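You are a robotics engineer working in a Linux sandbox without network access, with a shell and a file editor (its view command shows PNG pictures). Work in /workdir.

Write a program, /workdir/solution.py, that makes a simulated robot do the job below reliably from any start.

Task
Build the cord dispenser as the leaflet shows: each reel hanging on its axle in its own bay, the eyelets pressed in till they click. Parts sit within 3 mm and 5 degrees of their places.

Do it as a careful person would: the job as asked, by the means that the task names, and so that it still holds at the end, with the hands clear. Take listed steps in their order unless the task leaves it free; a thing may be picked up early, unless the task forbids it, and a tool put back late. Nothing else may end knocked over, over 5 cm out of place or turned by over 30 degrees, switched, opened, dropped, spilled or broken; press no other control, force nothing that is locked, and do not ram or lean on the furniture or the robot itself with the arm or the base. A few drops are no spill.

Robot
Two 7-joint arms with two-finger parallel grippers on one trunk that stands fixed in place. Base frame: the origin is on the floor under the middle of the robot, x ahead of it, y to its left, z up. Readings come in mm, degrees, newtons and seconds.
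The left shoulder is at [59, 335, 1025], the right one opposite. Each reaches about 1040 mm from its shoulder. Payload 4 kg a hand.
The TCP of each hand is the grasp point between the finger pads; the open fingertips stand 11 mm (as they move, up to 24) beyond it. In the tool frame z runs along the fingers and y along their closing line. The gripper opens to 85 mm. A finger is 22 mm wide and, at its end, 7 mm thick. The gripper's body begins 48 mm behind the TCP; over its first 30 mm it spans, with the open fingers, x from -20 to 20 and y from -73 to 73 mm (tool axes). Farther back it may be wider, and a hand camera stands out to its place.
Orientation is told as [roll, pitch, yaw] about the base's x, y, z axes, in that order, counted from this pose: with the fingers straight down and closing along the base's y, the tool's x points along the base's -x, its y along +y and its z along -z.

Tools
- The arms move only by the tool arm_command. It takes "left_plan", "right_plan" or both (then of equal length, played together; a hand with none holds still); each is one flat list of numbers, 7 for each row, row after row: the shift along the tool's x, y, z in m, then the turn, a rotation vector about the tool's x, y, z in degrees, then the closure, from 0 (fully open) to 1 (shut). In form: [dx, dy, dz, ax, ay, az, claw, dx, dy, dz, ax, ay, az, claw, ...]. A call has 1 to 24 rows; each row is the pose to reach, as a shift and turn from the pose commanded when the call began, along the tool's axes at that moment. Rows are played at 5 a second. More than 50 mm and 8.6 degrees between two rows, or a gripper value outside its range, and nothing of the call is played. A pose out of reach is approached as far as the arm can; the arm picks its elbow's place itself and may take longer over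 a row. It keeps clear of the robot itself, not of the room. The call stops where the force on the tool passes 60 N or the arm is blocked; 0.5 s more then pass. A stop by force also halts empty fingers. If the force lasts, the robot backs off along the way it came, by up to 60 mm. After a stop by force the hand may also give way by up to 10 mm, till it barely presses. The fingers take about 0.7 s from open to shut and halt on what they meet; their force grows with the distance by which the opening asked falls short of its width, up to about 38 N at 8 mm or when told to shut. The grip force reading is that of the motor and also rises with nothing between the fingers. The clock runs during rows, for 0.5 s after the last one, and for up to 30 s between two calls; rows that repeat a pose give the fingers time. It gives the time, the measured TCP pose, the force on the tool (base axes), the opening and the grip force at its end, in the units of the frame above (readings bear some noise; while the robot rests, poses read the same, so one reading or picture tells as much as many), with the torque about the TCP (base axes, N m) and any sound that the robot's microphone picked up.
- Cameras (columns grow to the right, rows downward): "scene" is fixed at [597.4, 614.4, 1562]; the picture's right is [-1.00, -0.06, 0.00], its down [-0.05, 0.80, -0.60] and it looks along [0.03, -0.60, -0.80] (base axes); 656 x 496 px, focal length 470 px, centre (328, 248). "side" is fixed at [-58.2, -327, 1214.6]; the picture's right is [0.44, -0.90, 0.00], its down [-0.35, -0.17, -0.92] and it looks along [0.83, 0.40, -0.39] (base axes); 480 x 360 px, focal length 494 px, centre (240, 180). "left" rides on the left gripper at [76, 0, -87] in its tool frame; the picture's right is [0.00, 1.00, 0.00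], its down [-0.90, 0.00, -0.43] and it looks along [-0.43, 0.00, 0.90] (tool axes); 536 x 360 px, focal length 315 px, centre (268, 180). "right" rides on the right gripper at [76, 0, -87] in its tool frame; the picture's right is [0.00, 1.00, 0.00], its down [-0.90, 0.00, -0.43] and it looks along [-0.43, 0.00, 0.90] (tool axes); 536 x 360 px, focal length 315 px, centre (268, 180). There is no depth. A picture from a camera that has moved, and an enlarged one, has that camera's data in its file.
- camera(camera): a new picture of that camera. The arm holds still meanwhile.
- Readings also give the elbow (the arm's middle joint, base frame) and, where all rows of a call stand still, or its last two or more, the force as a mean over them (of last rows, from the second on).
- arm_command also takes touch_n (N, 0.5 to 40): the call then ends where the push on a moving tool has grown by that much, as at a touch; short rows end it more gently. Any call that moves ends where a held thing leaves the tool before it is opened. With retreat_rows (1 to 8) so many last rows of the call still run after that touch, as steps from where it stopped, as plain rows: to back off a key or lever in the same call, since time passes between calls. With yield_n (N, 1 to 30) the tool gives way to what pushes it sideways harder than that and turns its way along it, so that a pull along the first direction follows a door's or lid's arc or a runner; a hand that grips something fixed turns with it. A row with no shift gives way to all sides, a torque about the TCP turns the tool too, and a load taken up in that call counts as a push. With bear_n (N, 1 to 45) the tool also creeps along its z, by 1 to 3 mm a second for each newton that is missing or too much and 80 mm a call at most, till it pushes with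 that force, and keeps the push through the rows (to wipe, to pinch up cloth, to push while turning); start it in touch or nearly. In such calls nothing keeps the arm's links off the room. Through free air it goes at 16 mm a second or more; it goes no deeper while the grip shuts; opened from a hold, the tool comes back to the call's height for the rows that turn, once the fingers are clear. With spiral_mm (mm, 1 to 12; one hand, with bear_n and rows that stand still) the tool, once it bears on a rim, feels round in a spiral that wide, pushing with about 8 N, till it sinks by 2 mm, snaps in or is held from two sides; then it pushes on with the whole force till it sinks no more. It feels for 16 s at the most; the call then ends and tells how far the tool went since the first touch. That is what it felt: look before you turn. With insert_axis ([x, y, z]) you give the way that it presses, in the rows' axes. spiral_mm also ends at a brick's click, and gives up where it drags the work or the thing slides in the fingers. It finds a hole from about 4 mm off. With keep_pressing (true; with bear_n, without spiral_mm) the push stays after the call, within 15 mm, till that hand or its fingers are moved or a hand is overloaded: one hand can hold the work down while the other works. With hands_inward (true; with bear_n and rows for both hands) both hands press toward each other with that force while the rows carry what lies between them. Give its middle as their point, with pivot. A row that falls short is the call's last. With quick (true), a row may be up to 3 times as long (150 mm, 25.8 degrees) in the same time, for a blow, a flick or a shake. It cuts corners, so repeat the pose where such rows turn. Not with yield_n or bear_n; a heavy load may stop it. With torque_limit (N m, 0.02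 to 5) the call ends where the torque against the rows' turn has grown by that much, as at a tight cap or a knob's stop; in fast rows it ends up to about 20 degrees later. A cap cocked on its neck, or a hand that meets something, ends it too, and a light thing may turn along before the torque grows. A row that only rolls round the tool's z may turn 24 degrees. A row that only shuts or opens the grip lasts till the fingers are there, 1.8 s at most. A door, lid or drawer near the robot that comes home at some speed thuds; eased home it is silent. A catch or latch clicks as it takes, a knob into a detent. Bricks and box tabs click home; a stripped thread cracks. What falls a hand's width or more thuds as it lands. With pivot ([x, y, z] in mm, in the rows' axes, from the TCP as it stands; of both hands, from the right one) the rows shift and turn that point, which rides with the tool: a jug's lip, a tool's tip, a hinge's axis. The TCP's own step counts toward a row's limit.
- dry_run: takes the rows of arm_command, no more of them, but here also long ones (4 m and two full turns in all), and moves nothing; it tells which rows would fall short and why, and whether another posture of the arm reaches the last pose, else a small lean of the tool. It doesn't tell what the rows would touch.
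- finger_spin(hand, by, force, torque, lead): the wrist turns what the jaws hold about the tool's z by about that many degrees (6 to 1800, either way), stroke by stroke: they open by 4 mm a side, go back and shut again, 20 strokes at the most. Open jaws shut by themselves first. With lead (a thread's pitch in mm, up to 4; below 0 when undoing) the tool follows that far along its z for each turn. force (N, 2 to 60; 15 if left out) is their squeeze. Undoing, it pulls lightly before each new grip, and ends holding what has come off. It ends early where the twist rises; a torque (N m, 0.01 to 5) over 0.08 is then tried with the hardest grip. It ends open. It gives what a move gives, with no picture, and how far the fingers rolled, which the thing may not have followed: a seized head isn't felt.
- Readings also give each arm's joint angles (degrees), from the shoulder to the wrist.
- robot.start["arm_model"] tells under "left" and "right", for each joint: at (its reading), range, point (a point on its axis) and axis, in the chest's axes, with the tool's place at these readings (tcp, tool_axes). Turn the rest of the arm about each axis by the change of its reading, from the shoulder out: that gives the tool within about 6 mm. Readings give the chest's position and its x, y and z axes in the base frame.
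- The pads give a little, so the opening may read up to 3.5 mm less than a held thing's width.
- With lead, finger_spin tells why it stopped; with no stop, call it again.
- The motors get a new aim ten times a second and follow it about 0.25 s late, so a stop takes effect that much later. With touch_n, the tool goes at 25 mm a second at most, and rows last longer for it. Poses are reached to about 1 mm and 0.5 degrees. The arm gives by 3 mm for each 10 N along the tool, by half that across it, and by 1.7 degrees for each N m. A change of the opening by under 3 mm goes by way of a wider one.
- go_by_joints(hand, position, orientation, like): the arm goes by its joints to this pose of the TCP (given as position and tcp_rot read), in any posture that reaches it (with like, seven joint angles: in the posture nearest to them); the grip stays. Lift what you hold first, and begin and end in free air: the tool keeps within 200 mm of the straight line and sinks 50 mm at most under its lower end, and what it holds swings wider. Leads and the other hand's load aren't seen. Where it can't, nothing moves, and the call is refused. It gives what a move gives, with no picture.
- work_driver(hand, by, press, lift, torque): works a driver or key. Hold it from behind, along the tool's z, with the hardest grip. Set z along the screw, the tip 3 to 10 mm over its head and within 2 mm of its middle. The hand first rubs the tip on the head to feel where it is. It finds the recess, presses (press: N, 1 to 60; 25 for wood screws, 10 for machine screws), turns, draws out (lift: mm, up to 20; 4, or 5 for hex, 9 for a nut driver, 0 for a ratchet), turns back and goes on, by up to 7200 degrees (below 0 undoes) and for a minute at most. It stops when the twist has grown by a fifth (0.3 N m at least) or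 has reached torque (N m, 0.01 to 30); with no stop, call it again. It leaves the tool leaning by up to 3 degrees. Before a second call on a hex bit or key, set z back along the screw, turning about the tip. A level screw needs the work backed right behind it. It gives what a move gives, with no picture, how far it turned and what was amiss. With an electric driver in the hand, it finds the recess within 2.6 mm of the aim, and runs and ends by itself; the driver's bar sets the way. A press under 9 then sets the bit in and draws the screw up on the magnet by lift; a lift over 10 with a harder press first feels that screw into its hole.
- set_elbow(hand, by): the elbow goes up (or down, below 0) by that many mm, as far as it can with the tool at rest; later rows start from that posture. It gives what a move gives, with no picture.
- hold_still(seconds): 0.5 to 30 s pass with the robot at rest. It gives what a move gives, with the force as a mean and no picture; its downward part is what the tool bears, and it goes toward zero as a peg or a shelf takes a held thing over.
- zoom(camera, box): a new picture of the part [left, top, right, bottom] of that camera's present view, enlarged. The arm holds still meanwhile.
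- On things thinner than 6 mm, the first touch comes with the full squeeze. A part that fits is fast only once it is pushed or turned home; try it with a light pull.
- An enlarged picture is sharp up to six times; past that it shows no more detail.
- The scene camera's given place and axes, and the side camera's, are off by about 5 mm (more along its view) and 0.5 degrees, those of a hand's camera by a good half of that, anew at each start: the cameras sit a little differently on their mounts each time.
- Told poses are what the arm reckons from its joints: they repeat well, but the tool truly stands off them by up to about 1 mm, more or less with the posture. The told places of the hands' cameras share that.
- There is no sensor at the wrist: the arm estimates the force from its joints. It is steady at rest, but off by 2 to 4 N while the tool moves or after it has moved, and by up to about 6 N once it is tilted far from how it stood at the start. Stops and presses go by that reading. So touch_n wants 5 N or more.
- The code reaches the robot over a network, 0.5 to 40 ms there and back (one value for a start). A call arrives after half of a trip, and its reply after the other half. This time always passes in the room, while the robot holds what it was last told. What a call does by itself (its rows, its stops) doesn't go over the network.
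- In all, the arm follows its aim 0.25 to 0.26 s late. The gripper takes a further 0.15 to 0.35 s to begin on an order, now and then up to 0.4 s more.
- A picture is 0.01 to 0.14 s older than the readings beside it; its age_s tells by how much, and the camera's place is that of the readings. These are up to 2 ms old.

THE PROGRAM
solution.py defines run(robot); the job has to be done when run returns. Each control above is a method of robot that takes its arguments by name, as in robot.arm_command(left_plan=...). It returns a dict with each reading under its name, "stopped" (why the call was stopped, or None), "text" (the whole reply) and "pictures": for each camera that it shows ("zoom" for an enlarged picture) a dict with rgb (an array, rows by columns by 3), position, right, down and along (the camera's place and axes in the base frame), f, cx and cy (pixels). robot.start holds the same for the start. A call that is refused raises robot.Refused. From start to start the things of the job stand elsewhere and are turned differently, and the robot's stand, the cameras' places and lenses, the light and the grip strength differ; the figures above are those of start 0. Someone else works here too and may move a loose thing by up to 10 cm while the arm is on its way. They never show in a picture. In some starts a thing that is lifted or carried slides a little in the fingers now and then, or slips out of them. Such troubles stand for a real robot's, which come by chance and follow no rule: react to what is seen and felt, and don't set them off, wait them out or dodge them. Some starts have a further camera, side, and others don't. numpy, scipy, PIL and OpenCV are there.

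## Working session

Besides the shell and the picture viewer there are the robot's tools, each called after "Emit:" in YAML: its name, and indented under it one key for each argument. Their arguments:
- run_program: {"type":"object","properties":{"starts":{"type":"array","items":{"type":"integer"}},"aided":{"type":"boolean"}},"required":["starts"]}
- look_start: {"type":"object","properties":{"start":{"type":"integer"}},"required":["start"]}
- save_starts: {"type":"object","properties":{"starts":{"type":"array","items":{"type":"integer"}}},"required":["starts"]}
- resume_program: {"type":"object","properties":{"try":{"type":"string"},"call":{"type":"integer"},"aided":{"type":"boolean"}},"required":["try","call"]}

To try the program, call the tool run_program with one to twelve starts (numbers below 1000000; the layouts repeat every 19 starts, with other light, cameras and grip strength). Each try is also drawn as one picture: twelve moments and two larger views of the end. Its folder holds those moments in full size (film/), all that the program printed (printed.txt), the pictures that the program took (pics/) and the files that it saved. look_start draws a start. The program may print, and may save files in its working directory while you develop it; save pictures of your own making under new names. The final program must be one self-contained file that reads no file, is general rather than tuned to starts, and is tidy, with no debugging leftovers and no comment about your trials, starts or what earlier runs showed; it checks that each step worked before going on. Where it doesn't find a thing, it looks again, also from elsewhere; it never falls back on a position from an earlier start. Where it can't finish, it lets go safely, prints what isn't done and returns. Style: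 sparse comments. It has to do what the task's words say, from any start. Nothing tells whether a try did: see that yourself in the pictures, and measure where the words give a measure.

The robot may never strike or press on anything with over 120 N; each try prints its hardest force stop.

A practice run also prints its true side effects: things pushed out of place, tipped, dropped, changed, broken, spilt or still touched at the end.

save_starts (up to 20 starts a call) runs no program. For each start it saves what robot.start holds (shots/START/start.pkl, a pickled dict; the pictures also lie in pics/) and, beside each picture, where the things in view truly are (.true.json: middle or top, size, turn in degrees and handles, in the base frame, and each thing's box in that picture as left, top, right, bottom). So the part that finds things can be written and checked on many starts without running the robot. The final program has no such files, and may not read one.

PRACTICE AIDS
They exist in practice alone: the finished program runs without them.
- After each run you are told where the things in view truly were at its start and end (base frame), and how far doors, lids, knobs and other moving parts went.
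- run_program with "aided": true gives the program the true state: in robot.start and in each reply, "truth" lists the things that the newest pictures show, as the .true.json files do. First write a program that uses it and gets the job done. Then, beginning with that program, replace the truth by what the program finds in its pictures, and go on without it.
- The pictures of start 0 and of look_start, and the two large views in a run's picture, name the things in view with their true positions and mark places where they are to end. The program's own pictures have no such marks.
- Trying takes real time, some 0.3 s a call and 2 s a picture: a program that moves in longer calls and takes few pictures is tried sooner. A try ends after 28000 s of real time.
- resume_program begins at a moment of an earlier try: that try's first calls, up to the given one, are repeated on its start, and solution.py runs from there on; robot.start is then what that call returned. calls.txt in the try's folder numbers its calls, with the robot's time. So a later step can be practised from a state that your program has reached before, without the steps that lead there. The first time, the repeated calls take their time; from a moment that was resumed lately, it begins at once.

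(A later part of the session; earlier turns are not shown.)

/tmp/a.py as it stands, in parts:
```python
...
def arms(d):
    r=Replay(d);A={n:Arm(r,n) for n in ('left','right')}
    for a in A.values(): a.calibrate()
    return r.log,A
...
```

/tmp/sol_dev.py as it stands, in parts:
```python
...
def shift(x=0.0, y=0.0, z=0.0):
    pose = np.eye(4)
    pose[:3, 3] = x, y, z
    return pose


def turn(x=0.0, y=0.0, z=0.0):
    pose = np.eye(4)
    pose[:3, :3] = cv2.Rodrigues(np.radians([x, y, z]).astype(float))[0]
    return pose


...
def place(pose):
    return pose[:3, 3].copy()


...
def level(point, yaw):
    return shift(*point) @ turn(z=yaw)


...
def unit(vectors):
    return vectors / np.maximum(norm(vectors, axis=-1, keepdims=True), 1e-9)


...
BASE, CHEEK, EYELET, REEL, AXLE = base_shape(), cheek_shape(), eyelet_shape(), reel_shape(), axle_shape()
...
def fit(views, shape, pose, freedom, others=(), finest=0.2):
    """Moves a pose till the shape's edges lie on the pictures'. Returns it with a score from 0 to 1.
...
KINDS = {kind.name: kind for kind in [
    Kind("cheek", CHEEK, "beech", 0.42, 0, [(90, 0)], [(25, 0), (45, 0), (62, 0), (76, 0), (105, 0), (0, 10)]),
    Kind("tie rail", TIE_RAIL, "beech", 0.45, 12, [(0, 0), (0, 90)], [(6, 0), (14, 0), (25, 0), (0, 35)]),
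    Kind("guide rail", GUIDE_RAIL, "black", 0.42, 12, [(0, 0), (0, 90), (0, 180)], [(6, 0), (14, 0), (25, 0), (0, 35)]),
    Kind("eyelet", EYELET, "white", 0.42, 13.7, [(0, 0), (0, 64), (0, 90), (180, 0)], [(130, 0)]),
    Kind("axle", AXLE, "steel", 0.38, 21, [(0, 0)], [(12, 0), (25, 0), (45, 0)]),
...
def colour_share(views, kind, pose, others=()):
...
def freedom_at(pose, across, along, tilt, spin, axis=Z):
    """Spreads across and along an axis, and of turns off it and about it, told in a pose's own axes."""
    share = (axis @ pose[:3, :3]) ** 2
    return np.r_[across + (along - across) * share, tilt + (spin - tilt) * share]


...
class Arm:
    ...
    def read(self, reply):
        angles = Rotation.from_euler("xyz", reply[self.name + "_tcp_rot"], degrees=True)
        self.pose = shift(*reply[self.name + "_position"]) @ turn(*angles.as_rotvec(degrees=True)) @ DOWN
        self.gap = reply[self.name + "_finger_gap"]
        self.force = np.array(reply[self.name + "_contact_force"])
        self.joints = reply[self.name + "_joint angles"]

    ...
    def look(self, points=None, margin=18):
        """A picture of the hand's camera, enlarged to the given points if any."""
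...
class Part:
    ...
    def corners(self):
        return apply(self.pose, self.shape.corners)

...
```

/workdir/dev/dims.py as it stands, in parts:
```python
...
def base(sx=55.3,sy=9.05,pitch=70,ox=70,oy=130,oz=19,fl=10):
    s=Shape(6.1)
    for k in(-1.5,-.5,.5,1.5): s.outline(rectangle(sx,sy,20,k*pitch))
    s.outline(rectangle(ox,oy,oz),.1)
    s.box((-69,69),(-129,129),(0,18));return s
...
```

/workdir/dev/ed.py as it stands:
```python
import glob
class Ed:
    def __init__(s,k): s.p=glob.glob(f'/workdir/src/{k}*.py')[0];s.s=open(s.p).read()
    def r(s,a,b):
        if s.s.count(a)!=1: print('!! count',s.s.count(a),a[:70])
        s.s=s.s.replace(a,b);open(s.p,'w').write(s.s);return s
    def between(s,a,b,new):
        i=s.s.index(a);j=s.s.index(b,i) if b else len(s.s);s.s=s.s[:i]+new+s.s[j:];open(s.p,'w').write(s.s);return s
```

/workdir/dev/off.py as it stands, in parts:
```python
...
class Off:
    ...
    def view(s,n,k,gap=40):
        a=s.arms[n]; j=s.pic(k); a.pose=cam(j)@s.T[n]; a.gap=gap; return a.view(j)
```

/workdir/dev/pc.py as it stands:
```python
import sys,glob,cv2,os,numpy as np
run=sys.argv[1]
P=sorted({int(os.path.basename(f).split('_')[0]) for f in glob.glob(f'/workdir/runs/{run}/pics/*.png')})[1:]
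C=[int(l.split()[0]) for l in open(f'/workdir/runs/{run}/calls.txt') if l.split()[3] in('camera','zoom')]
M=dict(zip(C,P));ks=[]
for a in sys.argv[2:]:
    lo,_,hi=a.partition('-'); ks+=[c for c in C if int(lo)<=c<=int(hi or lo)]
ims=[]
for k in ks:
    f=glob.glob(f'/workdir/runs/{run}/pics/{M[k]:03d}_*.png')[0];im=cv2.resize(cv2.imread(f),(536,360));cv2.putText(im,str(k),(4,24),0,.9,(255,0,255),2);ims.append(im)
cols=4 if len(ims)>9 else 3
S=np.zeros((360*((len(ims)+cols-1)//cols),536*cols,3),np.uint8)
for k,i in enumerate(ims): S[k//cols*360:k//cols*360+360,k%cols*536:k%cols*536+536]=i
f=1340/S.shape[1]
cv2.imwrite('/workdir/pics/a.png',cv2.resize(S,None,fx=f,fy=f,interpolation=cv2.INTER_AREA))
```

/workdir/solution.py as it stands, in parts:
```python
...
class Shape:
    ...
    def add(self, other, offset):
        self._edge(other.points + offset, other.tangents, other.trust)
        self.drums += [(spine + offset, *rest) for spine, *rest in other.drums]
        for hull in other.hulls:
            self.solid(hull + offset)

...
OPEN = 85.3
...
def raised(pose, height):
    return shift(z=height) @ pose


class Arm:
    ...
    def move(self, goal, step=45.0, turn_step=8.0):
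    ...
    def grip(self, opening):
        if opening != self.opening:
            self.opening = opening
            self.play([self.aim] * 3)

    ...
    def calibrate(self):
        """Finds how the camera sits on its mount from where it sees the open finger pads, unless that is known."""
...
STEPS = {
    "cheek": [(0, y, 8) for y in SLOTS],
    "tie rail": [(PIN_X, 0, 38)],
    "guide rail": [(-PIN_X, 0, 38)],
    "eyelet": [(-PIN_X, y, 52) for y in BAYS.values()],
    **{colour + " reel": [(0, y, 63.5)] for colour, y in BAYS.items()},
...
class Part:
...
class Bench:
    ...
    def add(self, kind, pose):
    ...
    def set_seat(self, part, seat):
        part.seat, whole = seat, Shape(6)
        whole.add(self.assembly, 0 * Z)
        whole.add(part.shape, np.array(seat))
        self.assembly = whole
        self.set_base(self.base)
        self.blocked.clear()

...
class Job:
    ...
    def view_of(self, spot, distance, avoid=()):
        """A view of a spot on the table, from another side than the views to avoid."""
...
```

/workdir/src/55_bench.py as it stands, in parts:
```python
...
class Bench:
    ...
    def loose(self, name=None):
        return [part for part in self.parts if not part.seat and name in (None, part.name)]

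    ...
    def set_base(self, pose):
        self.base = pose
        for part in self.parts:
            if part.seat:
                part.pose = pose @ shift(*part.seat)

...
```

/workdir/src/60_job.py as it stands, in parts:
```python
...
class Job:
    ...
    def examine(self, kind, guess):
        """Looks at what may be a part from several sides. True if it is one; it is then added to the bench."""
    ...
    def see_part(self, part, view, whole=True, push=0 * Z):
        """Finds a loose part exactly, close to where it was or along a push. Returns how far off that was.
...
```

```bash
cd /workdir; cat > /tmp/c6.py <<'E'
exec(open('dev/off.py').read())
o=Off('031_start501');K=KINDS['eyelet']
for k in (299,319,337,355,374,392):
  v=o.view('left',k)
  for dz in (-1,0,1):
    p=shift(652.2,274.1,740+dz)@K.rests[4]
    out=[]
    for al in (.1,2):
      q,s=fit([v],EYELET,p,freedom_at(p,2.5,al,.1,2)*K.telling)
      out+=[round(s,2),place(q),round(colour_share([v],K,q),2),'|']
    print(k,dz,unit(place(v.pose)-place(p))[2].round(2),*out)
for k in (194,215):
  v=o.view('left',k); print(k,place(v.pose),v.pose[:3,2])
E
timeout 200 python3 /tmp/c6.py 2>&1 | tail -42; cat src/55_bench.py | sed -n 1,100p
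```

```text
299 -1 0.38 0.57 [657.68 281.39 750.06] 0.35 | 0.69 [655.51 278.25 751.62] 0.35 |
299 0 0.38 0.69 [656.25 279.34 751.06] 0.36 | 0.68 [655.49 278.21 751.64] 0.35 |
299 1 0.37 0.64 [655.1  277.6  751.96] 0.35 | 0.68 [655.47 278.17 751.66] 0.35 |
319 -1 0.38 0.58 [658.1  281.37 750.08] 0.33 | 0.68 [655.78 278.13 751.74] 0.34 |
319 0 0.37 0.69 [656.73 279.52 751.06] 0.35 | 0.67 [655.76 278.09 751.75] 0.34 |
319 1 0.37 0.66 [655.47 277.66 751.98] 0.34 | 0.67 [655.74 278.06 751.77] 0.34 |
337 -1 0.38 0.6 [658.72 280.91 750.08] 0.36 | 0.68 [656.06 277.81 751.67] 0.35 |
337 0 0.37 0.68 [657.   278.92 751.06] 0.35 | 0.67 [655.99 277.72 751.72] 0.35 |
337 1 0.37 0.63 [655.62 277.26 751.98] 0.35 | 0.66 [655.9  277.59 751.79] 0.35 |
355 -1 0.38 0.62 [658.   281.46 750.06] 0.36 | 0.67 [655.42 277.75 751.85] 0.34 |
355 0 0.37 0.67 [656.51 279.4  751.05] 0.35 | 0.66 [655.4  277.71 751.87] 0.34 |
355 1 0.37 0.64 [655.24 277.47 751.99] 0.34 | 0.66 [655.39 277.69 751.87] 0.35 |
374 -1 0.38 0.58 [658.47 281.85 750.08] 0.36 | 0.68 [656.01 278.38 751.84] 0.36 |
374 0 0.38 0.67 [657.06 279.95 751.07] 0.37 | 0.68 [655.97 278.33 751.87] 0.36 |
374 1 0.37 0.66 [655.82 278.11 751.99] 0.36 | 0.67 [655.95 278.29 751.89] 0.36 |
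392 -1 0.38 0.62 [659.35 279.98 750.06] 0.41 | 0.6 [655.99 276.98 751.78] 0.4 |
392 0 0.37 0.58 [657.72 278.54 751.01] 0.41 | 0.59 [655.95 276.94 751.81] 0.4 |
392 1 0.37 0.58 [655.68 276.66 751.99] 0.4 | 0.58 [655.76 276.74 751.94] 0.4 |
194 [551.6  285.31 887.67] [ 0.37  0.22 -0.9 ]
215 [606.39 285.85 887.86] [ 0.34  0.26 -0.9 ]

# ---------------------------------------------------------------- how each part is handled

# A grasp's pose is the tool's, in the part's frame. One that is not exact only serves to move a part on the table.
Grasp = namedtuple("Grasp", "cost width pose exact")
# spare: extra opening on the way in; twins: turns that leave the part the same;
# entry: the height above its seat at which it meets its neighbours; engaged: the height below which it is in.
Handling = namedtuple("Handling", "spare twins entry engaged grasps")
Plan = namedtuple("Plan", "cost arm grasp start end")


def pinch(cost, point, width, depth, lean=0, yaw=0, tilt=0, exact=True):
    """A grasp with the fingertips depth past point; lean turns about the closing line, tilt about the part's y."""
    pose = shift(*point) @ turn(y=-tilt) @ turn(z=yaw) @ turn(y=-lean) @ DOWN @ shift(z=depth - fingertip(width))
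    return Grasp(cost, width, pose, exact)


def both_ways(*values):
    return sorted({e * value for value in values for e in (-1, 1)}, key=abs)


LEANS = both_ways(*range(0, 41, 5))


def cheek_grasps():
    for lean in LEANS:
        yield pinch(0, (0, 0, 50), 18, 14, lean)
    for lean in both_ways(0, 20, 35, 45, 55, 70, 90, 110, 125):
        yield pinch(4 + 2 * (abs(lean) > 90), (0, 0, 52 + 4 * (abs(lean) > 90)), 44, 1.5, lean, 90, exact=False)
    for lean, side, tilt in itertools.product(both_ways(0, 20, 35), (-90, 90), (-90, 90)):
        yield pinch(4, (0, 0, 35), 70, 4 - abs(lean) / 12, side + lean, 90, tilt, False)


def rail_grasps():
    """A tilted hand holds a rail across its diagonal, and so reaches farther."""
    for tilt, depth, y, lean in itertools.product(both_ways(0, 12, 17, 22, 28), (10, 7, 4), both_ways(0, 7),
                                                  both_ways(0, 5, 10, 15)):
        yield pinch(abs(lean) / 10 + abs(y) / 10 + 2 * bool(tilt) + ((10 - depth) / 3) ** 2,
                    (0, y, 5), 23.5 if tilt else 22, depth, lean, 90, tilt)
    for y, depth in itertools.product(both_ways(0, 55, 95), (3.5, -0.5)):
        for tilt in both_ways(0, 25, 90, 147, 180):
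            yield pinch(6 + abs(y) / 20 - depth / 2, (0, y, 5), 10 if abs(tilt) == 90 else 23, depth, 0, 90, tilt,
                        exact=False)
    for y, lean, tilt in itertools.product(both_ways(110), both_ways(25, 35), both_ways(8, 15)):
        yield pinch(10, (0, y, 5), 23, 2 - abs(lean) / 6, lean, 90, tilt, False)


def eyelet_grasps():
    for lean in range(0, 56, 5):
        yield pinch(lean / 10, (0, 0, 5.5), 18, max(0.5, 4 - lean / 8), lean)
    for lean in both_ways(20, 45, 65, 90, 115, 180):
        yield pinch(5, (0, 0, 5.5), 18, 0.5 if lean % 90 else 4, lean, exact=abs(lean) < 50)
    for side in (-1, 1):
        yield pinch(5, (3.5 * side, 0, 2), 18, 1.5, 135 * side, exact=False)
    for yaw in both_ways(*range(15, 180, 15)):
        yield pinch(9, (0, 0, 2), 21, 1.5, 0, yaw, 68, False)


def axle_grasps():
    for tilt, depth in itertools.product(both_ways(0, 5, 10, 15, 20, 30), (7.5, 3.5)):
        yield pinch(7.5 - depth + abs(tilt) / 10, (0, -35.4, 0), 10, depth, 0, -90, tilt)
    for y, lean, depth in itertools.product(both_ways(0, 15, 30), both_ways(0, 25, 50), (3.5, 1)):
        yield pinch(5 - depth + abs(y) / 15, (0, y, 0), 10, depth, lean, -90, exact=False)


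def reel_grasps():
    for lean in LEANS:
        yield pinch(0, (0, 0, 18.5), 46, 4 - 8 * np.tan(np.radians(abs(lean))), lean)
    for tilt, depth in itertools.product([*range(0, 360, 30), *both_ways(8, 15)], (6, -1, -6)):
        yield pinch(5 - depth / 2, (0, 0, 0), 46, depth, 0, 90, tilt, False)
    for tilt, lean in itertools.product(range(0, 360, 30), both_ways(40, 55, 75)):
        yield pinch(5, (0, -21 * np.sign(lean), 0), 56, 10, lean, 90, tilt, False)


HALF_TURNS = [turn(), turn(z=180)]
HANDLING = {
    CHEEK: Handling(16, HALF_TURNS, 12, 8, [*cheek_grasps()]),
    **dict.fromkeys(RAILS, Handling(9, HALF_TURNS, 11, 7, [*rail_grasps()])),
    EYELET: Handling(10, [turn(z=yaw) for yaw in range(0, 360, 15)], 10, 6.5, [*eyelet_grasps()]),
    AXLE: Handling(12, HALF_TURNS, 3, 3, [*axle_grasps()]),
    REEL: Handling(26, HALF_TURNS, 20, 9, [*reel_grasps()]),
}

# The leaflet's steps: a sort of part and its seats in the frame of the dispenser's base.
STEPS = {
    "cheek": [(0, y, 8) for y in SLOTS],
    "tie rail": [(PIN_X, 0, 38)],
    "guide rail": [(-PIN_X, 0, 38)],
    "eyelet": [(-PIN_X, y, 52) for y in BAYS.values()],
    **{colour + " reel": [(0, y, 63.5)] for colour, y in BAYS.items()},
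}
KIT = {**{name: len(seats) for name, seats in STEPS.items()}, "axle": len(BAYS)}


# ---------------------------------------------------------------- what is known of the things on the table

class Part:
    def __init__(self, kind, pose):
        self.kind, self.name, self.shape, self.pose = kind, kind.name, kind.shape, pose
        self.how = HANDLING[self.shape]
```

```bash
cd /workdir; sed -n 100,215p src/55_bench.py; cat > /tmp/c7.py <<'E'
exec(open('dev/off.py').read())
def dbg(*a): print(*a)
o=Off('031_start501');K=KINDS['eyelet']
ks=[k for k in o.M if k>300]
j=Job.__new__(Job); j.bench=Bench(); j.arm=o.arms['left']; j.held=None
j.bench.set_base(level((723,45,740),-4))
for n in range(5):
    it=iter(ks[8*n+1:8*n+8])
    j.view_of=lambda *a:o.view('left',next(it),85.3); j.arm.look=j.view_of
    j.bench.parts=[]
    j.examine(K,shift(652.2,274.1,740)@K.rests[4])
    part=j.bench.loose('eyelet')[0]; v=o.view('left',next(it),28); p0=part.pose
    for yaw in (0,45,90,180):
        part.pose=p0@turn(z=yaw)
        try: j.see_part(part,v)
        except Setback as e: print('FAIL'); j.bench.parts=[part]
E
timeout 200 python3 /tmp/c7.py 2>&1 | tail -42
```

```text
        self.how = HANDLING[self.shape]
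        self.seat = None

    def opening(self, grasp):
        return grasp.width + (self.how.spare if grasp.exact else 9)

    def corners(self):
        return apply(self.pose, self.shape.corners)

    def way_to(self, pose, axes=(1, 1, 1)):
        """The longest way that any corner has to that pose."""
        return norm((self.corners() - apply(pose, self.shape.corners)) * axes, axis=1).max()


class Bench:
    def __init__(self):
        self.table, self.base, self.assembly = TABLE, None, BASE
        self.parts, self.racks, self.threaded, self.blocked = [], [], set(), []
        self.homes = {name: [] for name in KIT}
        self.last_seen = {}

    def things(self, *but):
        return [(BASE, self.base), *self.racks] + [(part.shape, part.pose) for part in self.parts if part not in but]

    def loose(self, name=None):
        return [part for part in self.parts if not part.seat and name in (None, part.name)]

    def open_seats(self, name):
        return [seat for seat in STEPS.get(name, ()) if all(part.seat != seat for part in self.parts)]

    def missing(self, name):
        known = sum(part.name == name for part in self.parts)
        return known + len(self.threaded) * (name == "axle") < KIT[name]

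    def add(self, kind, pose):
        pose = kind.plainest(pose, self.table)
        part, homes = Part(kind, pose), self.homes[kind.name]
        self.parts.append(part)
        for seat, twin in itertools.product(self.open_seats(kind.name), HALF_TURNS):
            if kind.shape is not EYELET and part.way_to(self.base @ shift(*seat) @ twin) < 2.5:
                self.set_seat(part, seat)
        if lies_like(raised(kind.rests[0], self.table), pose, 1) and len(homes) < KIT[kind.name]:
            homes.append(pose)
            if kind.shape in RACKS:
                self.racks.append((RACKS[kind.shape], pose))

    def lose(self, part, why):
        self.parts.remove(part)
        self.last_seen[part.name] = place(part.pose)
        return Setback(f"the {part.name} {why}")

    def set_base(self, pose):
        self.base = pose
        for part in self.parts:
            if part.seat:
                part.pose = pose @ shift(*part.seat)

    def set_seat(self, part, seat):
        part.seat, whole = seat, Shape(6)
        whole.add(self.assembly, 0 * Z)
        whole.add(part.shape, np.array(seat))
        self.assembly = whole
        self.set_base(self.base)
        self.blocked.clear()

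    def top(self, *but):
        return max([self.table + 70] + [part.corners()[:, 2].max() for part in self.parts if part not in but])

    def room(self, points, *but, within=8, floor=True):
        """How far the points stay from the table and the things on it."""
        within = min(points[:, 2].min() - self.table, within) if floor else within
        return clearance(points[points[:, 2] < self.table + 130], self.things(*but), within)

    def on_base(self, part):
        return BASE.distance(apply(inv(self.base) @ part.pose, part.shape.skin) * LEVEL + 10 * Z).min() < 0

    def easiest(self, arm, part, pose, grasp, gap):
        """(cost, pose) of the twin of a part's pose at which the grasp is easiest."""
        best = (np.inf, pose)
        for cost, twin in sorted(((arm.effort(pose @ t @ grasp), pose @ t) for t in part.how.twins), key=first):
            if cost < best[0]:
                tool = twin @ grasp
                room = self.room(apply(tool, hand_shape(gap).skin), part)
                cost += 3 * max(0, 1 - room)
                for bad in self.blocked:
                    if norm(place(tool) - place(bad)) < 30 and abs(wrap(heading(tool) - heading(bad), 180)) < 20:
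                        cost += 4 + 3 * (norm(to_twist(inv(tool) @ bad)) < 10)
                best = min(best, (cost if room > -2.5 else np.inf, twin), key=first)
        return best

    def free_spots(self, part):
        """The roomiest spot near a part, and the roomiest near the middle of the table."""
        homes = np.array([home[:2, 3] for homes in self.homes.values() for home in homes])
        spots = grid(homes.min(0) + 40, (self.base[0, 3] + 40, homes[:, 1].max()), 25, self.table)
        taken = np.vstack([apply(at, shape.skin)[:, :2] for shape, at in self.things(part)])
        lack = np.maximum(part.kind.size.max() / 2 + 45 - KDTree(taken).query(spots[:, :2])[0], 0)
        return [spots[np.argmin(8 * lack + norm(spots - near, axis=1))]
                for near in (place(part.pose), (600, 0, self.table))]

    def stations(self, part):
        """The costs and poses of the places where a part can be set down to be grasped anew."""
        kind, homes = part.kind, self.homes[part.name]
        found = [(0, home) for home in homes]
        if part.shape in RAILS:
            found += [(8, shift(x) @ home @ kind.centred(kind.resting((0, roll), 1.5))) for home in homes
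                      for x in (5, 18) for roll in both_ways(57, 112, 180)
                      if np.cos(np.radians(roll)) > part.pose[2, 2] - 0.1]
        else:
            lying = {EYELET: [(0, 90)], AXLE: [(0, 0)]}.get(part.shape, [(0, 0), (90, 0)])
            found += [(8, level(spot, yaw) @ kind.centred(kind.resting(angles, 3 * (part.shape is EYELET))))
                      for spot in self.free_spots(part)
                      for angles in lying for yaw in range(0, 360 if any(angles) else 180, 30)]
        outline = part.shape.skin * 1.1
        found = [(cost, pose) for cost, pose in found if part.way_to(pose) > 6
                 and self.room(apply(raised(pose, 4 + part.how.entry * (not cost)), outline), part) > 0]
        return [*map(first, found)], np.array([*map(second, found)])
cal 0.8546204489708314 [ 0.47  2.75 -2.35  0.14 -0.09 -0.01]
cal 0.8483587347256164 [-4.98  0.79  0.21 -0.09 -0.27  0.  ]
 examine eyelet 0.6199849731659631 [ 652.62  274.42  751.     32.28 -177.08    0.  ] True
  see eyelet 0.6770999217192697 [-5.64  3.31 -0.06 -0.03  0.01 -0.  ] [656.72 279.51 751.06] 0.24821396635827644
FAIL
  see eyelet 0.6653145576757952 [-1.64  6.35 -0.06 -0.01  0.02 -0.  ] [656.73 279.52 751.06] 0.26970631171872694
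  see eyelet 0.6833626147478433 [ 3.35  5.66 -0.05  0.    0.02 -0.  ] [656.73 279.55 751.05] 0.26368945929102233
  see eyelet 0.676787133554127 [ 5.64 -3.31 -0.06  0.03 -0.01 -0.  ] [656.72 279.51 751.06] 0.32024315239555895
 examine eyelet 0.6020192466538303 [ 652.52  274.29  751.     99.72 -149.85    0.  ] True
  see eyelet 0.665573512159342 [-6.02 -2.34 -0.05 -0.   -0.   -0.  ] [657.   278.94 751.05] 0.2104441839249757
FAIL
  see eyelet 0.6576273554369398 [-6.    2.63 -0.05 -0.01 -0.01 -0.  ] [657.07 279.   751.05] 0.244257116989246
FAIL
  see eyelet 0.6705364050486649 [-2.37  6.04 -0.06 -0.01  0.   -0.  ] [657.04 278.94 751.06] 0.2882069111056364
  see eyelet 0.6656532102615571 [ 6.03  2.34 -0.05  0.    0.   -0.  ] [657.01 278.94 751.05] 0.2262777019254734
FAIL
 examine eyelet 0.5896590282990378 [ 652.38  274.19  751.     29.13 -177.63    0.  ] True
  see eyelet 0.6867628015671705 [-5.55  3.59 -0.06 -0.03  0.01 -0.  ] [656.5  279.36 751.06] 0.2806476561392332
  see eyelet 0.6690896619513387 [-1.38  6.47 -0.06 -0.01  0.02 -0.  ] [656.49 279.37 751.06] 0.2696937138756124
  see eyelet 0.6672004207460681 [ 3.65  5.62 -0.05  0.    0.02 -0.  ] [656.54 279.44 751.05] 0.28333939559233057
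  see eyelet 0.6868950187052539 [ 5.55 -3.59 -0.06  0.03 -0.01 -0.  ] [656.5  279.36 751.06] 0.3455696045211411
 examine eyelet 0.604214728547897 [ 652.46  274.18  751.     34.63 -176.64    0.  ] True
  see eyelet 0.641755020998596 [-6.57  3.68 -0.05 -0.02 -0.   -0.  ] [657.15 280.07 751.05] 0.2636503356306434
  see eyelet 0.652065114985577 [-2.02  7.17 -0.07 -0.01  0.02 -0.  ] [657.1  280.   751.07] 0.28772212166426125
  see eyelet 0.6758136861310291 [ 3.59  6.41 -0.07 -0.    0.03 -0.  ] [657.04 279.93 751.07] 0.28773315047428244
  see eyelet 0.6420858694994198 [ 6.57 -3.68 -0.05  0.02  0.   -0.  ] [657.15 280.07 751.05] 0.340935780038017
 examine eyelet 0.6072910468218882 [ 652.46  274.06  751.     15.74 -179.31    0.  ] True
  see eyelet 0.5705992568684715 [-6.06  3.51  0.   -0.   -0.01  0.  ] [657.82 278.58 751.  ] 0.29279148746084843
  see eyelet 0.642241127329758 [-1.64  6.25 -0.04 -0.01  0.02 -0.  ] [657.38 278.24 751.04] 0.3489912804796525
  see eyelet 0.5754002708324897 [ 3.54  6.06  0.   -0.01  0.01  0.  ] [657.81 278.6  751.  ] 0.32785125948063343
  see eyelet 0.6257452206906385 [ 5.67 -3.27 -0.04  0.01  0.   -0.  ] [657.47 278.27 751.04] 0.3733833495363275
```

```bash
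cd /workdir; python3 - <<'E'
exec(open('dev/ed.py').read())
e=Ed(60)
e.r('''        freedom = freedom_at(before, 2.5, 0.1, 0.1, 2) * part.kind.telling
''','''        from_above = unit(place(view.pose) - place(before))[2] > 0.5
        freedom = freedom_at(before, 2.5, 0.1 if from_above else 2, 0.1, 2) * part.kind.telling
''')
e.r('''        if score < (0.65 if lenient else 0.85) * part.kind.good or whole and share < 0.25:
''','''        needs_colour = whole and (part.shape is REEL or score < 1.25 * part.kind.good)
        if score < (0.65 if lenient else 0.85) * part.kind.good or needs_colour and share < 0.25:
''')
E
python3 dev/pc.py 031_start500 40-50 60-90 100-125 137-150 180-250
```

```text
(no output)
```

View /workdir/pics/a.png

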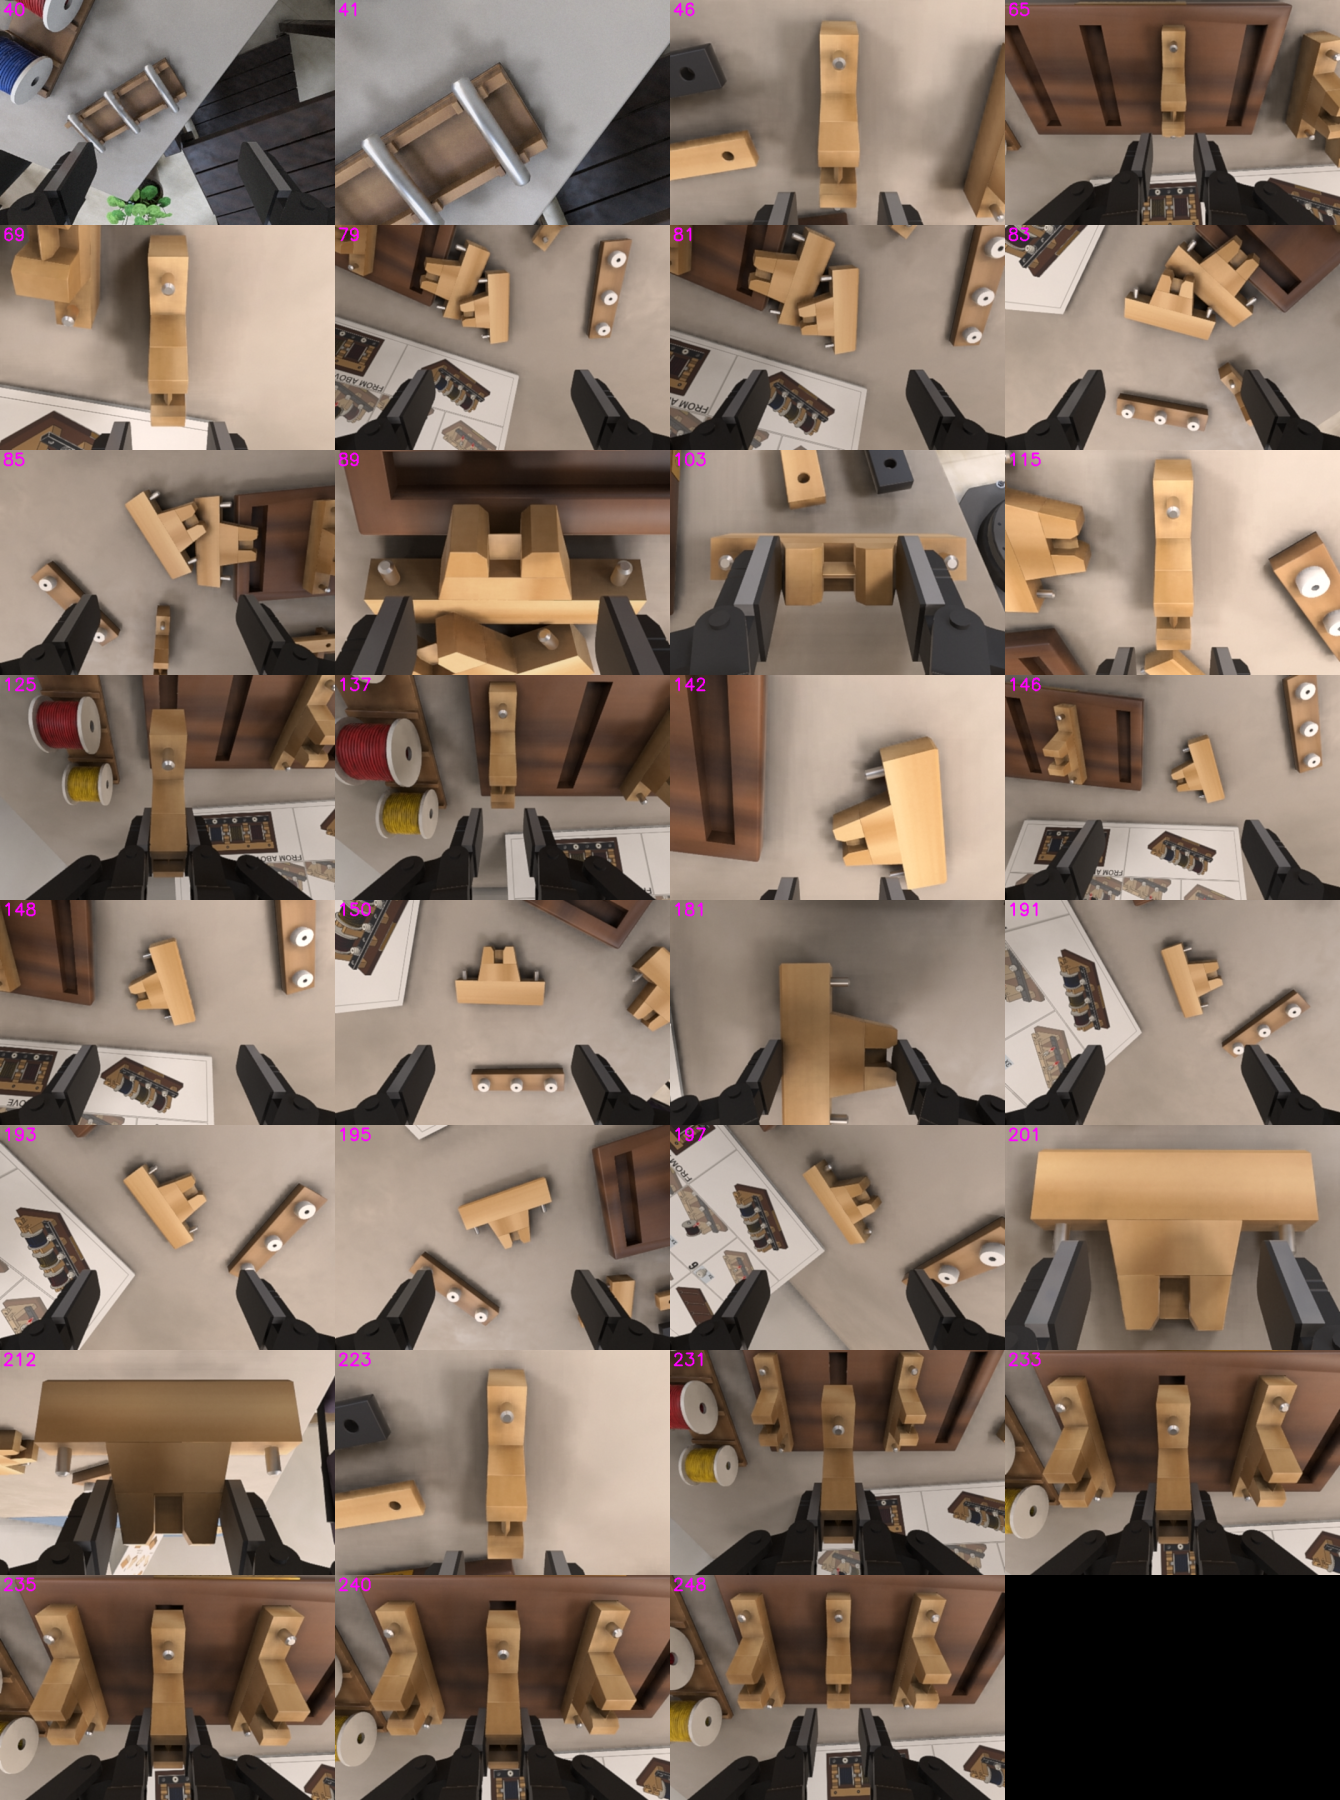

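```bash
cd /workdir; python3 dev/pc.py 031_start503 203-213 226 242-312 
```

```text
(no output)
```

View /workdir/pics/a.png

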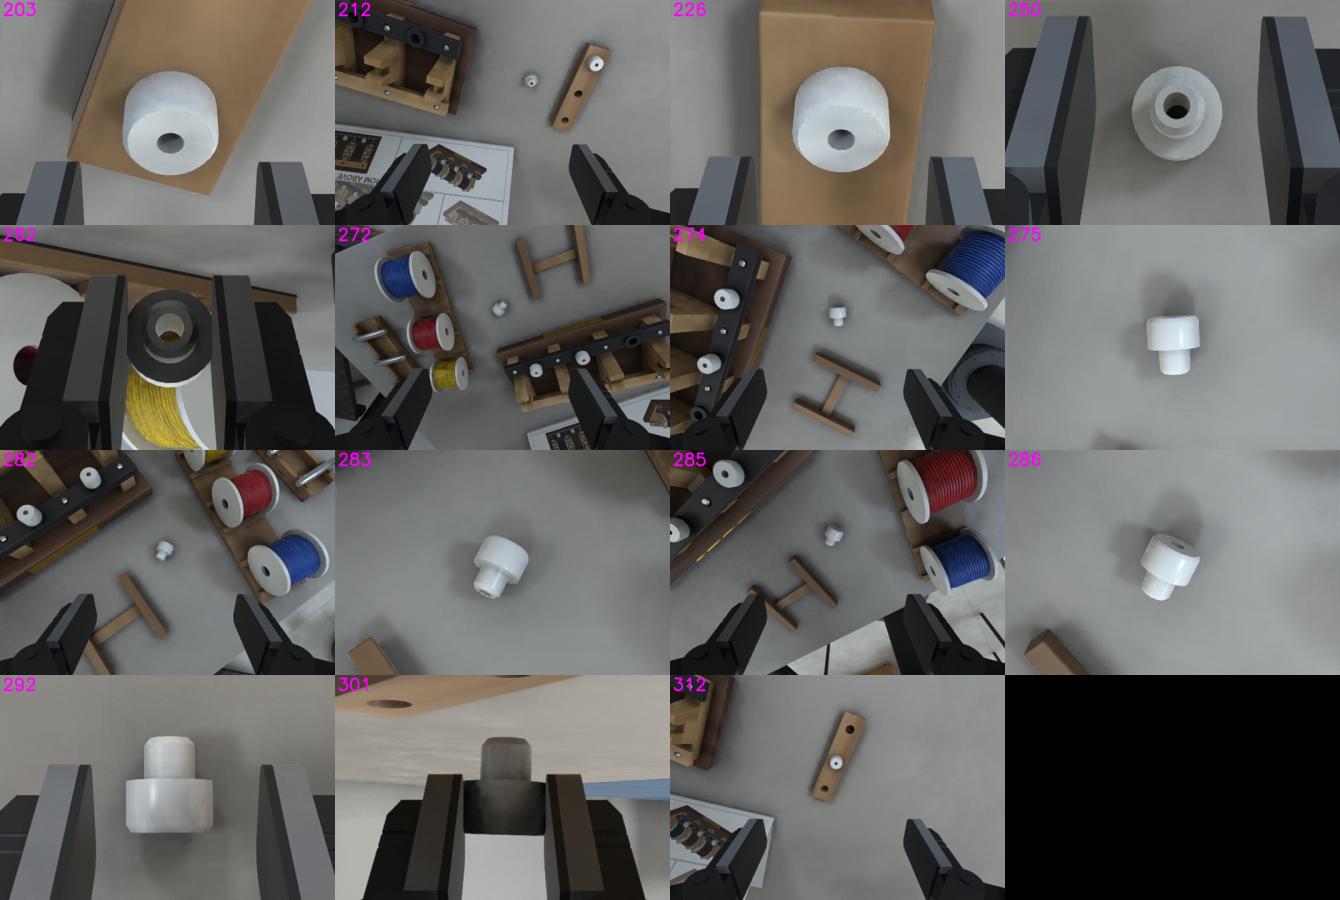

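```bash
cd /workdir; python3 - <<'E'
exec(open('dev/ed.py').read())
e=Ed(60)
e.r('''            if self.see_part(part, self.arm.look(part.corners())) < 4:
                return
''','''            try:
                if self.see_part(part, self.arm.look(part.corners())) < 4:
                    return
            except Setback:
                self.bench.blocked.append(goal)
                raise
''')
E
cat dev/b.sh; cat dev/tail.py; cat dev/drops.py | head -60; sed -n 290,300p runs/031_start501/calls.txt
```

```text
cd /workdir; cat src/*.py dev/tail.py > solution.py; python3 solution.py


class _Log:
    def __init__(s, robot):
        s.r, s.Refused, s.start, s.log = robot, robot.Refused, robot.start, []
        s.keep('start', {}, robot.start)

    def keep(s, n, k, o):
        o = dict(o)
        o['pictures'] = {c: {**p, 'rgb': cv2.imencode('.png', np.asarray(p['rgb']))[1]} for c, p in o.get('pictures', {}).items()}
        s.log.append((n, k, o))

    def __getattr__(s, n):
        def f(**k):
            o = getattr(s.r, n)(**k)
            s.keep(n, k, o)
            if n not in ('camera', 'zoom'):
                ex = [l for l in o['text'].split('\n') if not l.startswith(('left_', 'right_', 'chest', 'time_s', 'left joints', 'right joints'))]
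                if ex:
                    dbg('TEXT', ex)
            return o
        return f


_run, _lines = run, []


def dbg(*a):
    _lines.append(f'[{len(_L.log)-1}] ' + ' '.join(str(round(float(x), 2)) if isinstance(x, float) else str(x) for x in a))


def run(robot):
    global _L
    import pickle, traceback, time
    np.set_printoptions(precision=2, suppress=True, linewidth=200)
    _L = _Log(robot)
    t0 = time.time()
    try:
        _run(_L)
    except Exception:
        dbg(traceback.format_exc()); print(traceback.format_exc()[-600:])
    finally:
        dbg('real', time.time() - t0, 'cpu', time.process_time())
        pickle.dump(_L.log, open('log.pkl', 'wb'))
        open('dbg.txt', 'w').write('\n'.join(_lines) + '\n')


import random
_pick, _play = Job.pick, Arm.play
_D = {'t': None, 'rng': None}


def pick(self, part, plan, mounting=False):
    _D['rng'] = _D['rng'] or random.Random(int(np.asarray(self.arm.robot.start['pictures']['left']['rgb']).sum()) + SEED)
    _D['t'] = None
    _pick(self, part, plan, mounting)
    _D['job'] = self
    if _D['rng'].random() < RATE.get(part.name.split()[-1], 0) and plan.grasp.exact:
        _D['t'] = _D['rng'].randrange(1, SPAN)


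def play(self, poses, **o):
    if _D['t'] is None or not _D['job'].held or o:
        return _play(self, poses, **o)
    _D['t'] -= len(poses)
    if _D['t'] > 0:
        return _play(self, poses)
    k = max(0, len(poses) + _D['t'] - 2)
    _D['t'] = None
    if k > 12:
        _play(self, poses[:k - 12]); poses = poses[k - 12:]; k = 12
    batch = poses[:k + 5]
    claw = float(np.interp(self.gap + 6, (0, 20.9, 42.8, OPEN), (1, 0.75, 0.5, 0)))
    rows = [[*to_twist(inv(self.aim) @ p) / (1e3, 1e3, 1e3, 1, 1, 1), 1.0 if i < k else claw] for i, p in enumerate(batch + [batch[-1]] * 3)]
    rows += [[*to_twist(inv(self.aim) @ raised(batch[-1], h)) / (1e3, 1e3, 1e3, 1, 1, 1), claw] for h in (8, 16)]
    self.read(self.call(self.robot.arm_command, **{self.name + "_plan": np.ravel(rows).tolist()}))
    self.aim = self.pose
    _play(self, [self.aim] * 3)
    dbg('DROP', _D['job'].held.name, place(batch[min(k + 2, len(batch) - 1)] @ _D['job'].in_hand).round())
    return "the held thing left the tool"


Job.pick, Arm.play = pick, play
_advance = Job.advance


def advance(self, name):
    if len(_L.log) > 950:
        raise Setback('too long')
    r = _D['rng']
    if r and not self.held and r.random() < RATE.get('move', 0):
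        if r.random() < 0.3:
            self.bench.set_base(shift(r.uniform(-40, 0), r.uniform(-40, 40)) @ self.bench.base @ turn(z=r.uniform(-8, 8)))
            dbg('DROP moved base')
        elif self.bench.loose(name):
            for p in self.bench.loose(name)[:1]:
                p.pose = shift(r.uniform(-40, 40), 60 * np.sign(p.pose[1, 3])) @ p.pose
            dbg('DROP moved', name)
    _advance(self, name)


Job.advance = advance
_prepare, _dbg0 = Job.prepare, None


290 432.8 s arm_command
291 433.8 s arm_command
292 435.3 s arm_command
293 436.9 s arm_command
294 444.9 s arm_command
295 450.1 s arm_command
296 450.9 s arm_command
297 453.0 s arm_command
298 455.1 s arm_command
299 455.2 s zoom
300 456.6 s arm_command
```

```bash
cd /workdir; cat > /tmp/h501.py <<'E'

def survey(self):
    b=self.bench
    self.arm.move(raised(self.arm.aim,80)); self.arm.grip(OPEN-1); self.arm.grip(OPEN)
    for a in self.arms: a.calibrate()
    b.set_base(level((723,45,740),-4))
    for n in ('cheek','tie rail','guide rail','eyelet'):
        for s in STEPS[n]:
            if n=='eyelet' and s[1]==0: continue
            p=Part(KINDS[n],b.base@shift(*s)); b.parts.append(p); b.set_seat(p,s)
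    for xy in ((618,326),(667,334),(717,342)):
        b.add(KINDS['eyelet'],shift(*xy,753.7)); b.parts.pop()
    for xy in ((564,200),(623,266),(838,209)):
        b.add(KINDS['cheek'],shift(*xy,740)); b.parts.pop()
    b.add(KINDS['guide rail'],level((556,14,752),2)); b.parts.pop()
    b.add(KINDS['tie rail'],level((610,15,752),2)); b.parts.pop()
    for c,xy in (('red',(670,-171)),('yellow',(755,-172)),('blue',(585,-169))):
        b.add(KINDS[c+' reel'],shift(*xy,776)); del STEPS[c+' reel']
    b.last_seen['eyelet']=np.array([653,275,750.])
    self.view_of((620,-230),340)
Job.survey=survey
E
cat src/*.py /tmp/h501.py dev/tail.py > solution.py; python3 solution.py
```

```text
(no output)
```

Emit:
resume_program:
  try: "031_start501"
  call: 293

```text
start 501: the program ran to its end; ended at 441 s after 3 calls; force stops 0; side effects: none; picture: runs/033_start501/film.png
truly, at the start (base frame, mm): dispenser base middle [723.0, 44.0, 750.0], turned -94.0 degrees; side cheek middle [564.0, 200.0, 775.0], turned -100.0 degrees; side cheek middle [623.0, 266.0, 775.0], turned -93.0 degrees; side cheek middle [838.0, 209.0, 775.0], turned -89.0 degrees; side cheek middle [793.0, 272.0, 775.0], turned -84.0 degrees; steel axle middle [642.0, -284.0, 761.0], turned 168.0 degrees; red reel middle [670.0, -171.0, 776.0], turned 179.0 degrees; steel axle middle [696.0, -295.0, 761.0], turned 168.0 degrees; yellow reel middle [755.0, -172.0, 776.0], turned 179.0 degrees; steel axle middle [749.0, -307.0, 761.0], turned 168.0 degrees; blue reel middle [585.0, -169.0, 776.0], turned 179.0 degrees; guide rail middle [556.0, 14.0, 759.0], turned -88.0 degrees; tie rail middle [610.0, 15.0, 757.0], turned -88.0 degrees; cord eyelet middle [618.0, 326.0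, 755.0], turned -81.0 degrees; cord eyelet middle [667.0, 334.0, 755.0], turned -81.0 degrees; cord eyelet middle [717.0, 342.0, 755.0], turned -81.0 degrees
truly, at the end (base frame, mm): dispenser base middle [723.0, 45.0, 750.0], turned -94.0 degrees; side cheek middle [720.0, 10.0, 783.0], turned -94.0 degrees; side cheek middle [716.0, -60.0, 783.0], turned -94.0 degrees; side cheek middle [725.0, 80.0, 783.0], turned -94.0 degrees; side cheek middle [730.0, 150.0, 783.0], turned -94.0 degrees; steel axle middle [642.0, -284.0, 761.0], turned 168.0 degrees; red reel middle [670.0, -171.0, 776.0], turned 179.0 degrees; steel axle middle [696.0, -295.0, 761.0], turned 168.0 degrees; yellow reel middle [755.0, -172.0, 776.0], turned 179.0 degrees; steel axle middle [749.0, -307.0, 761.0], turned 168.0 degrees; blue reel middle [585.0, -169.0, 776.0], turned 179.0 degrees; guide rail middle [677.0, 48.0, 785.0], turned -94.0 degrees; tie rail middle [768.0, 42.0, 783.0], turned -94.0 degrees; cord eyelet middle [682.0, 118.0, 793.0], turned -112.0 degrees; cord eyelet middle [653.0, 275.0, 750.0], turned 140.0 degrees; cord eyelet middle [673.0, -22.0, 793.0], turned -116.0 degrees
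 1925, in run
    _run(_L)
    ~~~~^^^^
  File "solution.py", line 1858, in run
    job.survey()
    ~~~~~~~~~~^^
  File "solution.py", line 1870, in survey
    for a in self.arms: a.calibrate()
                        ~~~~~~~~~~~^^
  File "solution.py", line 920, in calibrate
    views = [self.look(apply(self.pose, half), 26) for half in np.split(pads.points, 2)]
             ~~~~~~~~~^^^^^^^^^^^^^^^^^^^^^^^^^^^^
  File "solution.py", line 906, in look
    whole = self.view(self.robot.start["pictures"][self.name])
                      ~~~~~~~~~~~~~~~~~~~~~~~~~~~~^^^^^^^^^^^
KeyError: 'left'
```

```bash
cd /workdir; cp /tmp/solution_v31.py solution.py; d=$(ls -dt runs/*501* | head -1); echo $d; cut -c1-200 $d/dbg.txt | grep -v "push\|carried" | head -60
```

```text
runs/033_start501
[3] Traceback (most recent call last):
  File "solution.py", line 1925, in run
    _run(_L)
    ~~~~^^^^
  File "solution.py", line 1858, in run
    job.survey()
    ~~~~~~~~~~^^
  File "solution.py", line 1870, in survey
    for a in self.arms: a.calibrate()
                        ~~~~~~~~~~~^^
  File "solution.py", line 920, in calibrate
    views = [self.look(apply(self.pose, half), 26) for half in np.split(pads.points, 2)]
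             ~~~~~~~~~^^^^^^^^^^^^^^^^^^^^^^^^^^^^
  File "solution.py", line 906, in look
    whole = self.view(self.robot.start["pictures"][self.name])
                      ~~~~~~~~~~~~~~~~~~~~~~~~~~~~^^^^^^^^^^^
KeyError: 'left'

[3] real 2.01 cpu 0.91
```

```bash
cd /workdir; sed -i 's/^    b=self.bench$/    b=self.bench; r=self.arm.robot\n    for n in ("left","right"): r.start["pictures"][n]=r.camera(camera=n)["pictures"][n]/' /tmp/h501.py; cat src/*.py /tmp/h501.py dev/tail.py > solution.py; python3 solution.py
```

```text
(no output)
```

Emit:
resume_program:
  try: "031_start501"
  call: 293

```text
start 501: the program ran to its end; ended at 576 s after 84 calls; force stops 0; side effects: none; picture: runs/034_start501/film.png
truly, at the start (base frame, mm): dispenser base middle [723.0, 44.0, 750.0], turned -94.0 degrees; side cheek middle [564.0, 200.0, 775.0], turned -100.0 degrees; side cheek middle [623.0, 266.0, 775.0], turned -93.0 degrees; side cheek middle [838.0, 209.0, 775.0], turned -89.0 degrees; side cheek middle [793.0, 272.0, 775.0], turned -84.0 degrees; steel axle middle [642.0, -284.0, 761.0], turned 168.0 degrees; red reel middle [670.0, -171.0, 776.0], turned 179.0 degrees; steel axle middle [696.0, -295.0, 761.0], turned 168.0 degrees; yellow reel middle [755.0, -172.0, 776.0], turned 179.0 degrees; steel axle middle [749.0, -307.0, 761.0], turned 168.0 degrees; blue reel middle [585.0, -169.0, 776.0], turned 179.0 degrees; guide rail middle [556.0, 14.0, 759.0], turned -88.0 degrees; tie rail middle [610.0, 15.0, 757.0], turned -88.0 degrees; cord eyelet middle [618.0, 326.0, 755.0], turned -81.0 degrees; cord eyelet middle [667.0, 334.0, 755.0], turned -81.0 degrees; cord eyelet middle [717.0, 342.0, 755.0], turned -81.0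 degrees
truly, at the end (base frame, mm): dispenser base middle [723.0, 45.0, 750.0], turned -94.0 degrees; side cheek middle [720.0, 10.0, 783.0], turned -94.0 degrees; side cheek middle [715.0, -60.0, 783.0], turned -94.0 degrees; side cheek middle [725.0, 80.0, 783.0], turned -94.0 degrees; side cheek middle [730.0, 150.0, 783.0], turned -94.0 degrees; steel axle middle [642.0, -284.0, 761.0], turned 168.0 degrees; red reel middle [670.0, -171.0, 776.0], turned 179.0 degrees; steel axle middle [696.0, -295.0, 761.0], turned 168.0 degrees; yellow reel middle [755.0, -172.0, 776.0], turned 179.0 degrees; steel axle middle [749.0, -307.0, 761.0], turned 168.0 degrees; blue reel middle [585.0, -169.0, 776.0], turned 179.0 degrees; guide rail middle [677.0, 48.0, 785.0], turned -94.0 degrees; tie rail middle [768.0, 42.0, 783.0], turned -94.0 degrees; cord eyelet middle [682.0, 118.0, 793.0], turned -112.0 degrees; cord eyelet middle [677.0, 48.0, 793.0], turned -141.0 degrees; cord eyelet middle [672.0, -22.0, 793.0], turned -116.0 degrees
```

```bash
cd /workdir; cp /tmp/solution_v31.py solution.py; d=$(ls -dt runs/*501* | head -1); echo $d; cut -c1-200 $d/dbg.txt | grep -v "push\|carried" | head -60
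```

```text
runs/034_start501
[7] cal 0.79 [ 0.41  2.77 -2.29  0.13 -0.13 -0.01]
[9] cal 0.77 [-4.98  0.78  0.28 -0.12 -0.22 -0.08]
[15]  candidate 0.5 [652.56 274.41 748.55   0.    -0.01  -0.  ]
[24]  examine eyelet 0.61 [652.95 274.37 751.   177.84 -27.82   0.  ] True
[24]  plan eyelet None inf None
[24]  rearrange eyelet right 31.53 [595.81 113.27 752.   -69.28 -69.28 -69.28] [ 30.24 -33.33   0.  ] [45. -0.  0.]
[29]   see eyelet 0.66 [-0.61  0.7   0.66 -0.01  0.   -0.  ] [652.94 275.3  750.34] 0.29
[31]   gap 17.6 [0.7 0.5 1.3] [ 0.63 -0.15 -0.25  0.08  0.   -0.01]
[37]   held 0.76 [-4.2   0.04  0.45  0.01 -0.05 -0.  ] gap 17.6
[45]  candidate 0.5 [594.08 112.71 748.96 -68.55  69.85  68.45]
[54]  examine eyelet 0.76 [594.94 112.41 749.   -68.78 -69.6  -68.78] True
[54]  plan eyelet left 11.37 (array([594.94, 112.41, 749.  ]), array([-55.  ,  -0.65,   0.  ]), array([541.23,  42.38, 123.41]), array([495.98,  23.27, 120.33]))
[59]   see eyelet 0.64 [ 0.02  0.21 -0.81  0.51  0.02 -0.  ] [594.74 111.59 748.98] 0.76
[61]   gap 18.0 [-5.3 -0.3  3. ] [-0.3  -0.06  0.49 -0.33  0.12  0.02]
[72]   held 0.78 [ 1.23  0.01 -0.49 -0.08  0.01  0.  ] gap 18.0
[72]   base 0.68 [722.22  44.18 739.89  -0.09  -0.28  -4.01]
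[72]   off 2.49 [ 2.06  1.48 32.05 -0.31  0.22  0.3 ]
[75]   held 0.81 [ 0.08 -0.   -0.03 -0.06  0.01  0.  ] gap 18.0
[75]   base 0.71 [722.15  44.38 739.64  -0.04  -0.23  -4.02]
[75]   off 0.62 [-0.22  0.51 25.43 -0.07 -0.14 -0.17]
[78]   held 0.82 [ 0.04 -0.02  0.   -0.04 -0.01  0.  ] gap 18.0
[78]   base 0.71 [722.52  44.58 739.62  -0.04  -0.25  -4.04]
[78]   off 0.12 [ 0.07 -0.06 14.16 -0.12 -0.14 -0.15]
[80] TEXT ['heard: snap']
[80]   down (0, 0) [ 1.3  -0.4  -0.48  0.12 -0.04  0.33] [ 1.3 -1.8  4. ]
[84] real 118.62 cpu 29.13
```

```bash
cd /workdir; rm -rf /tmp/src_bak11; cp -r src /tmp/src_bak11; sh dev/b.sh; df -h . | tail -1
```

```text
/dev/vda        252G   14G   68G  17% /
```

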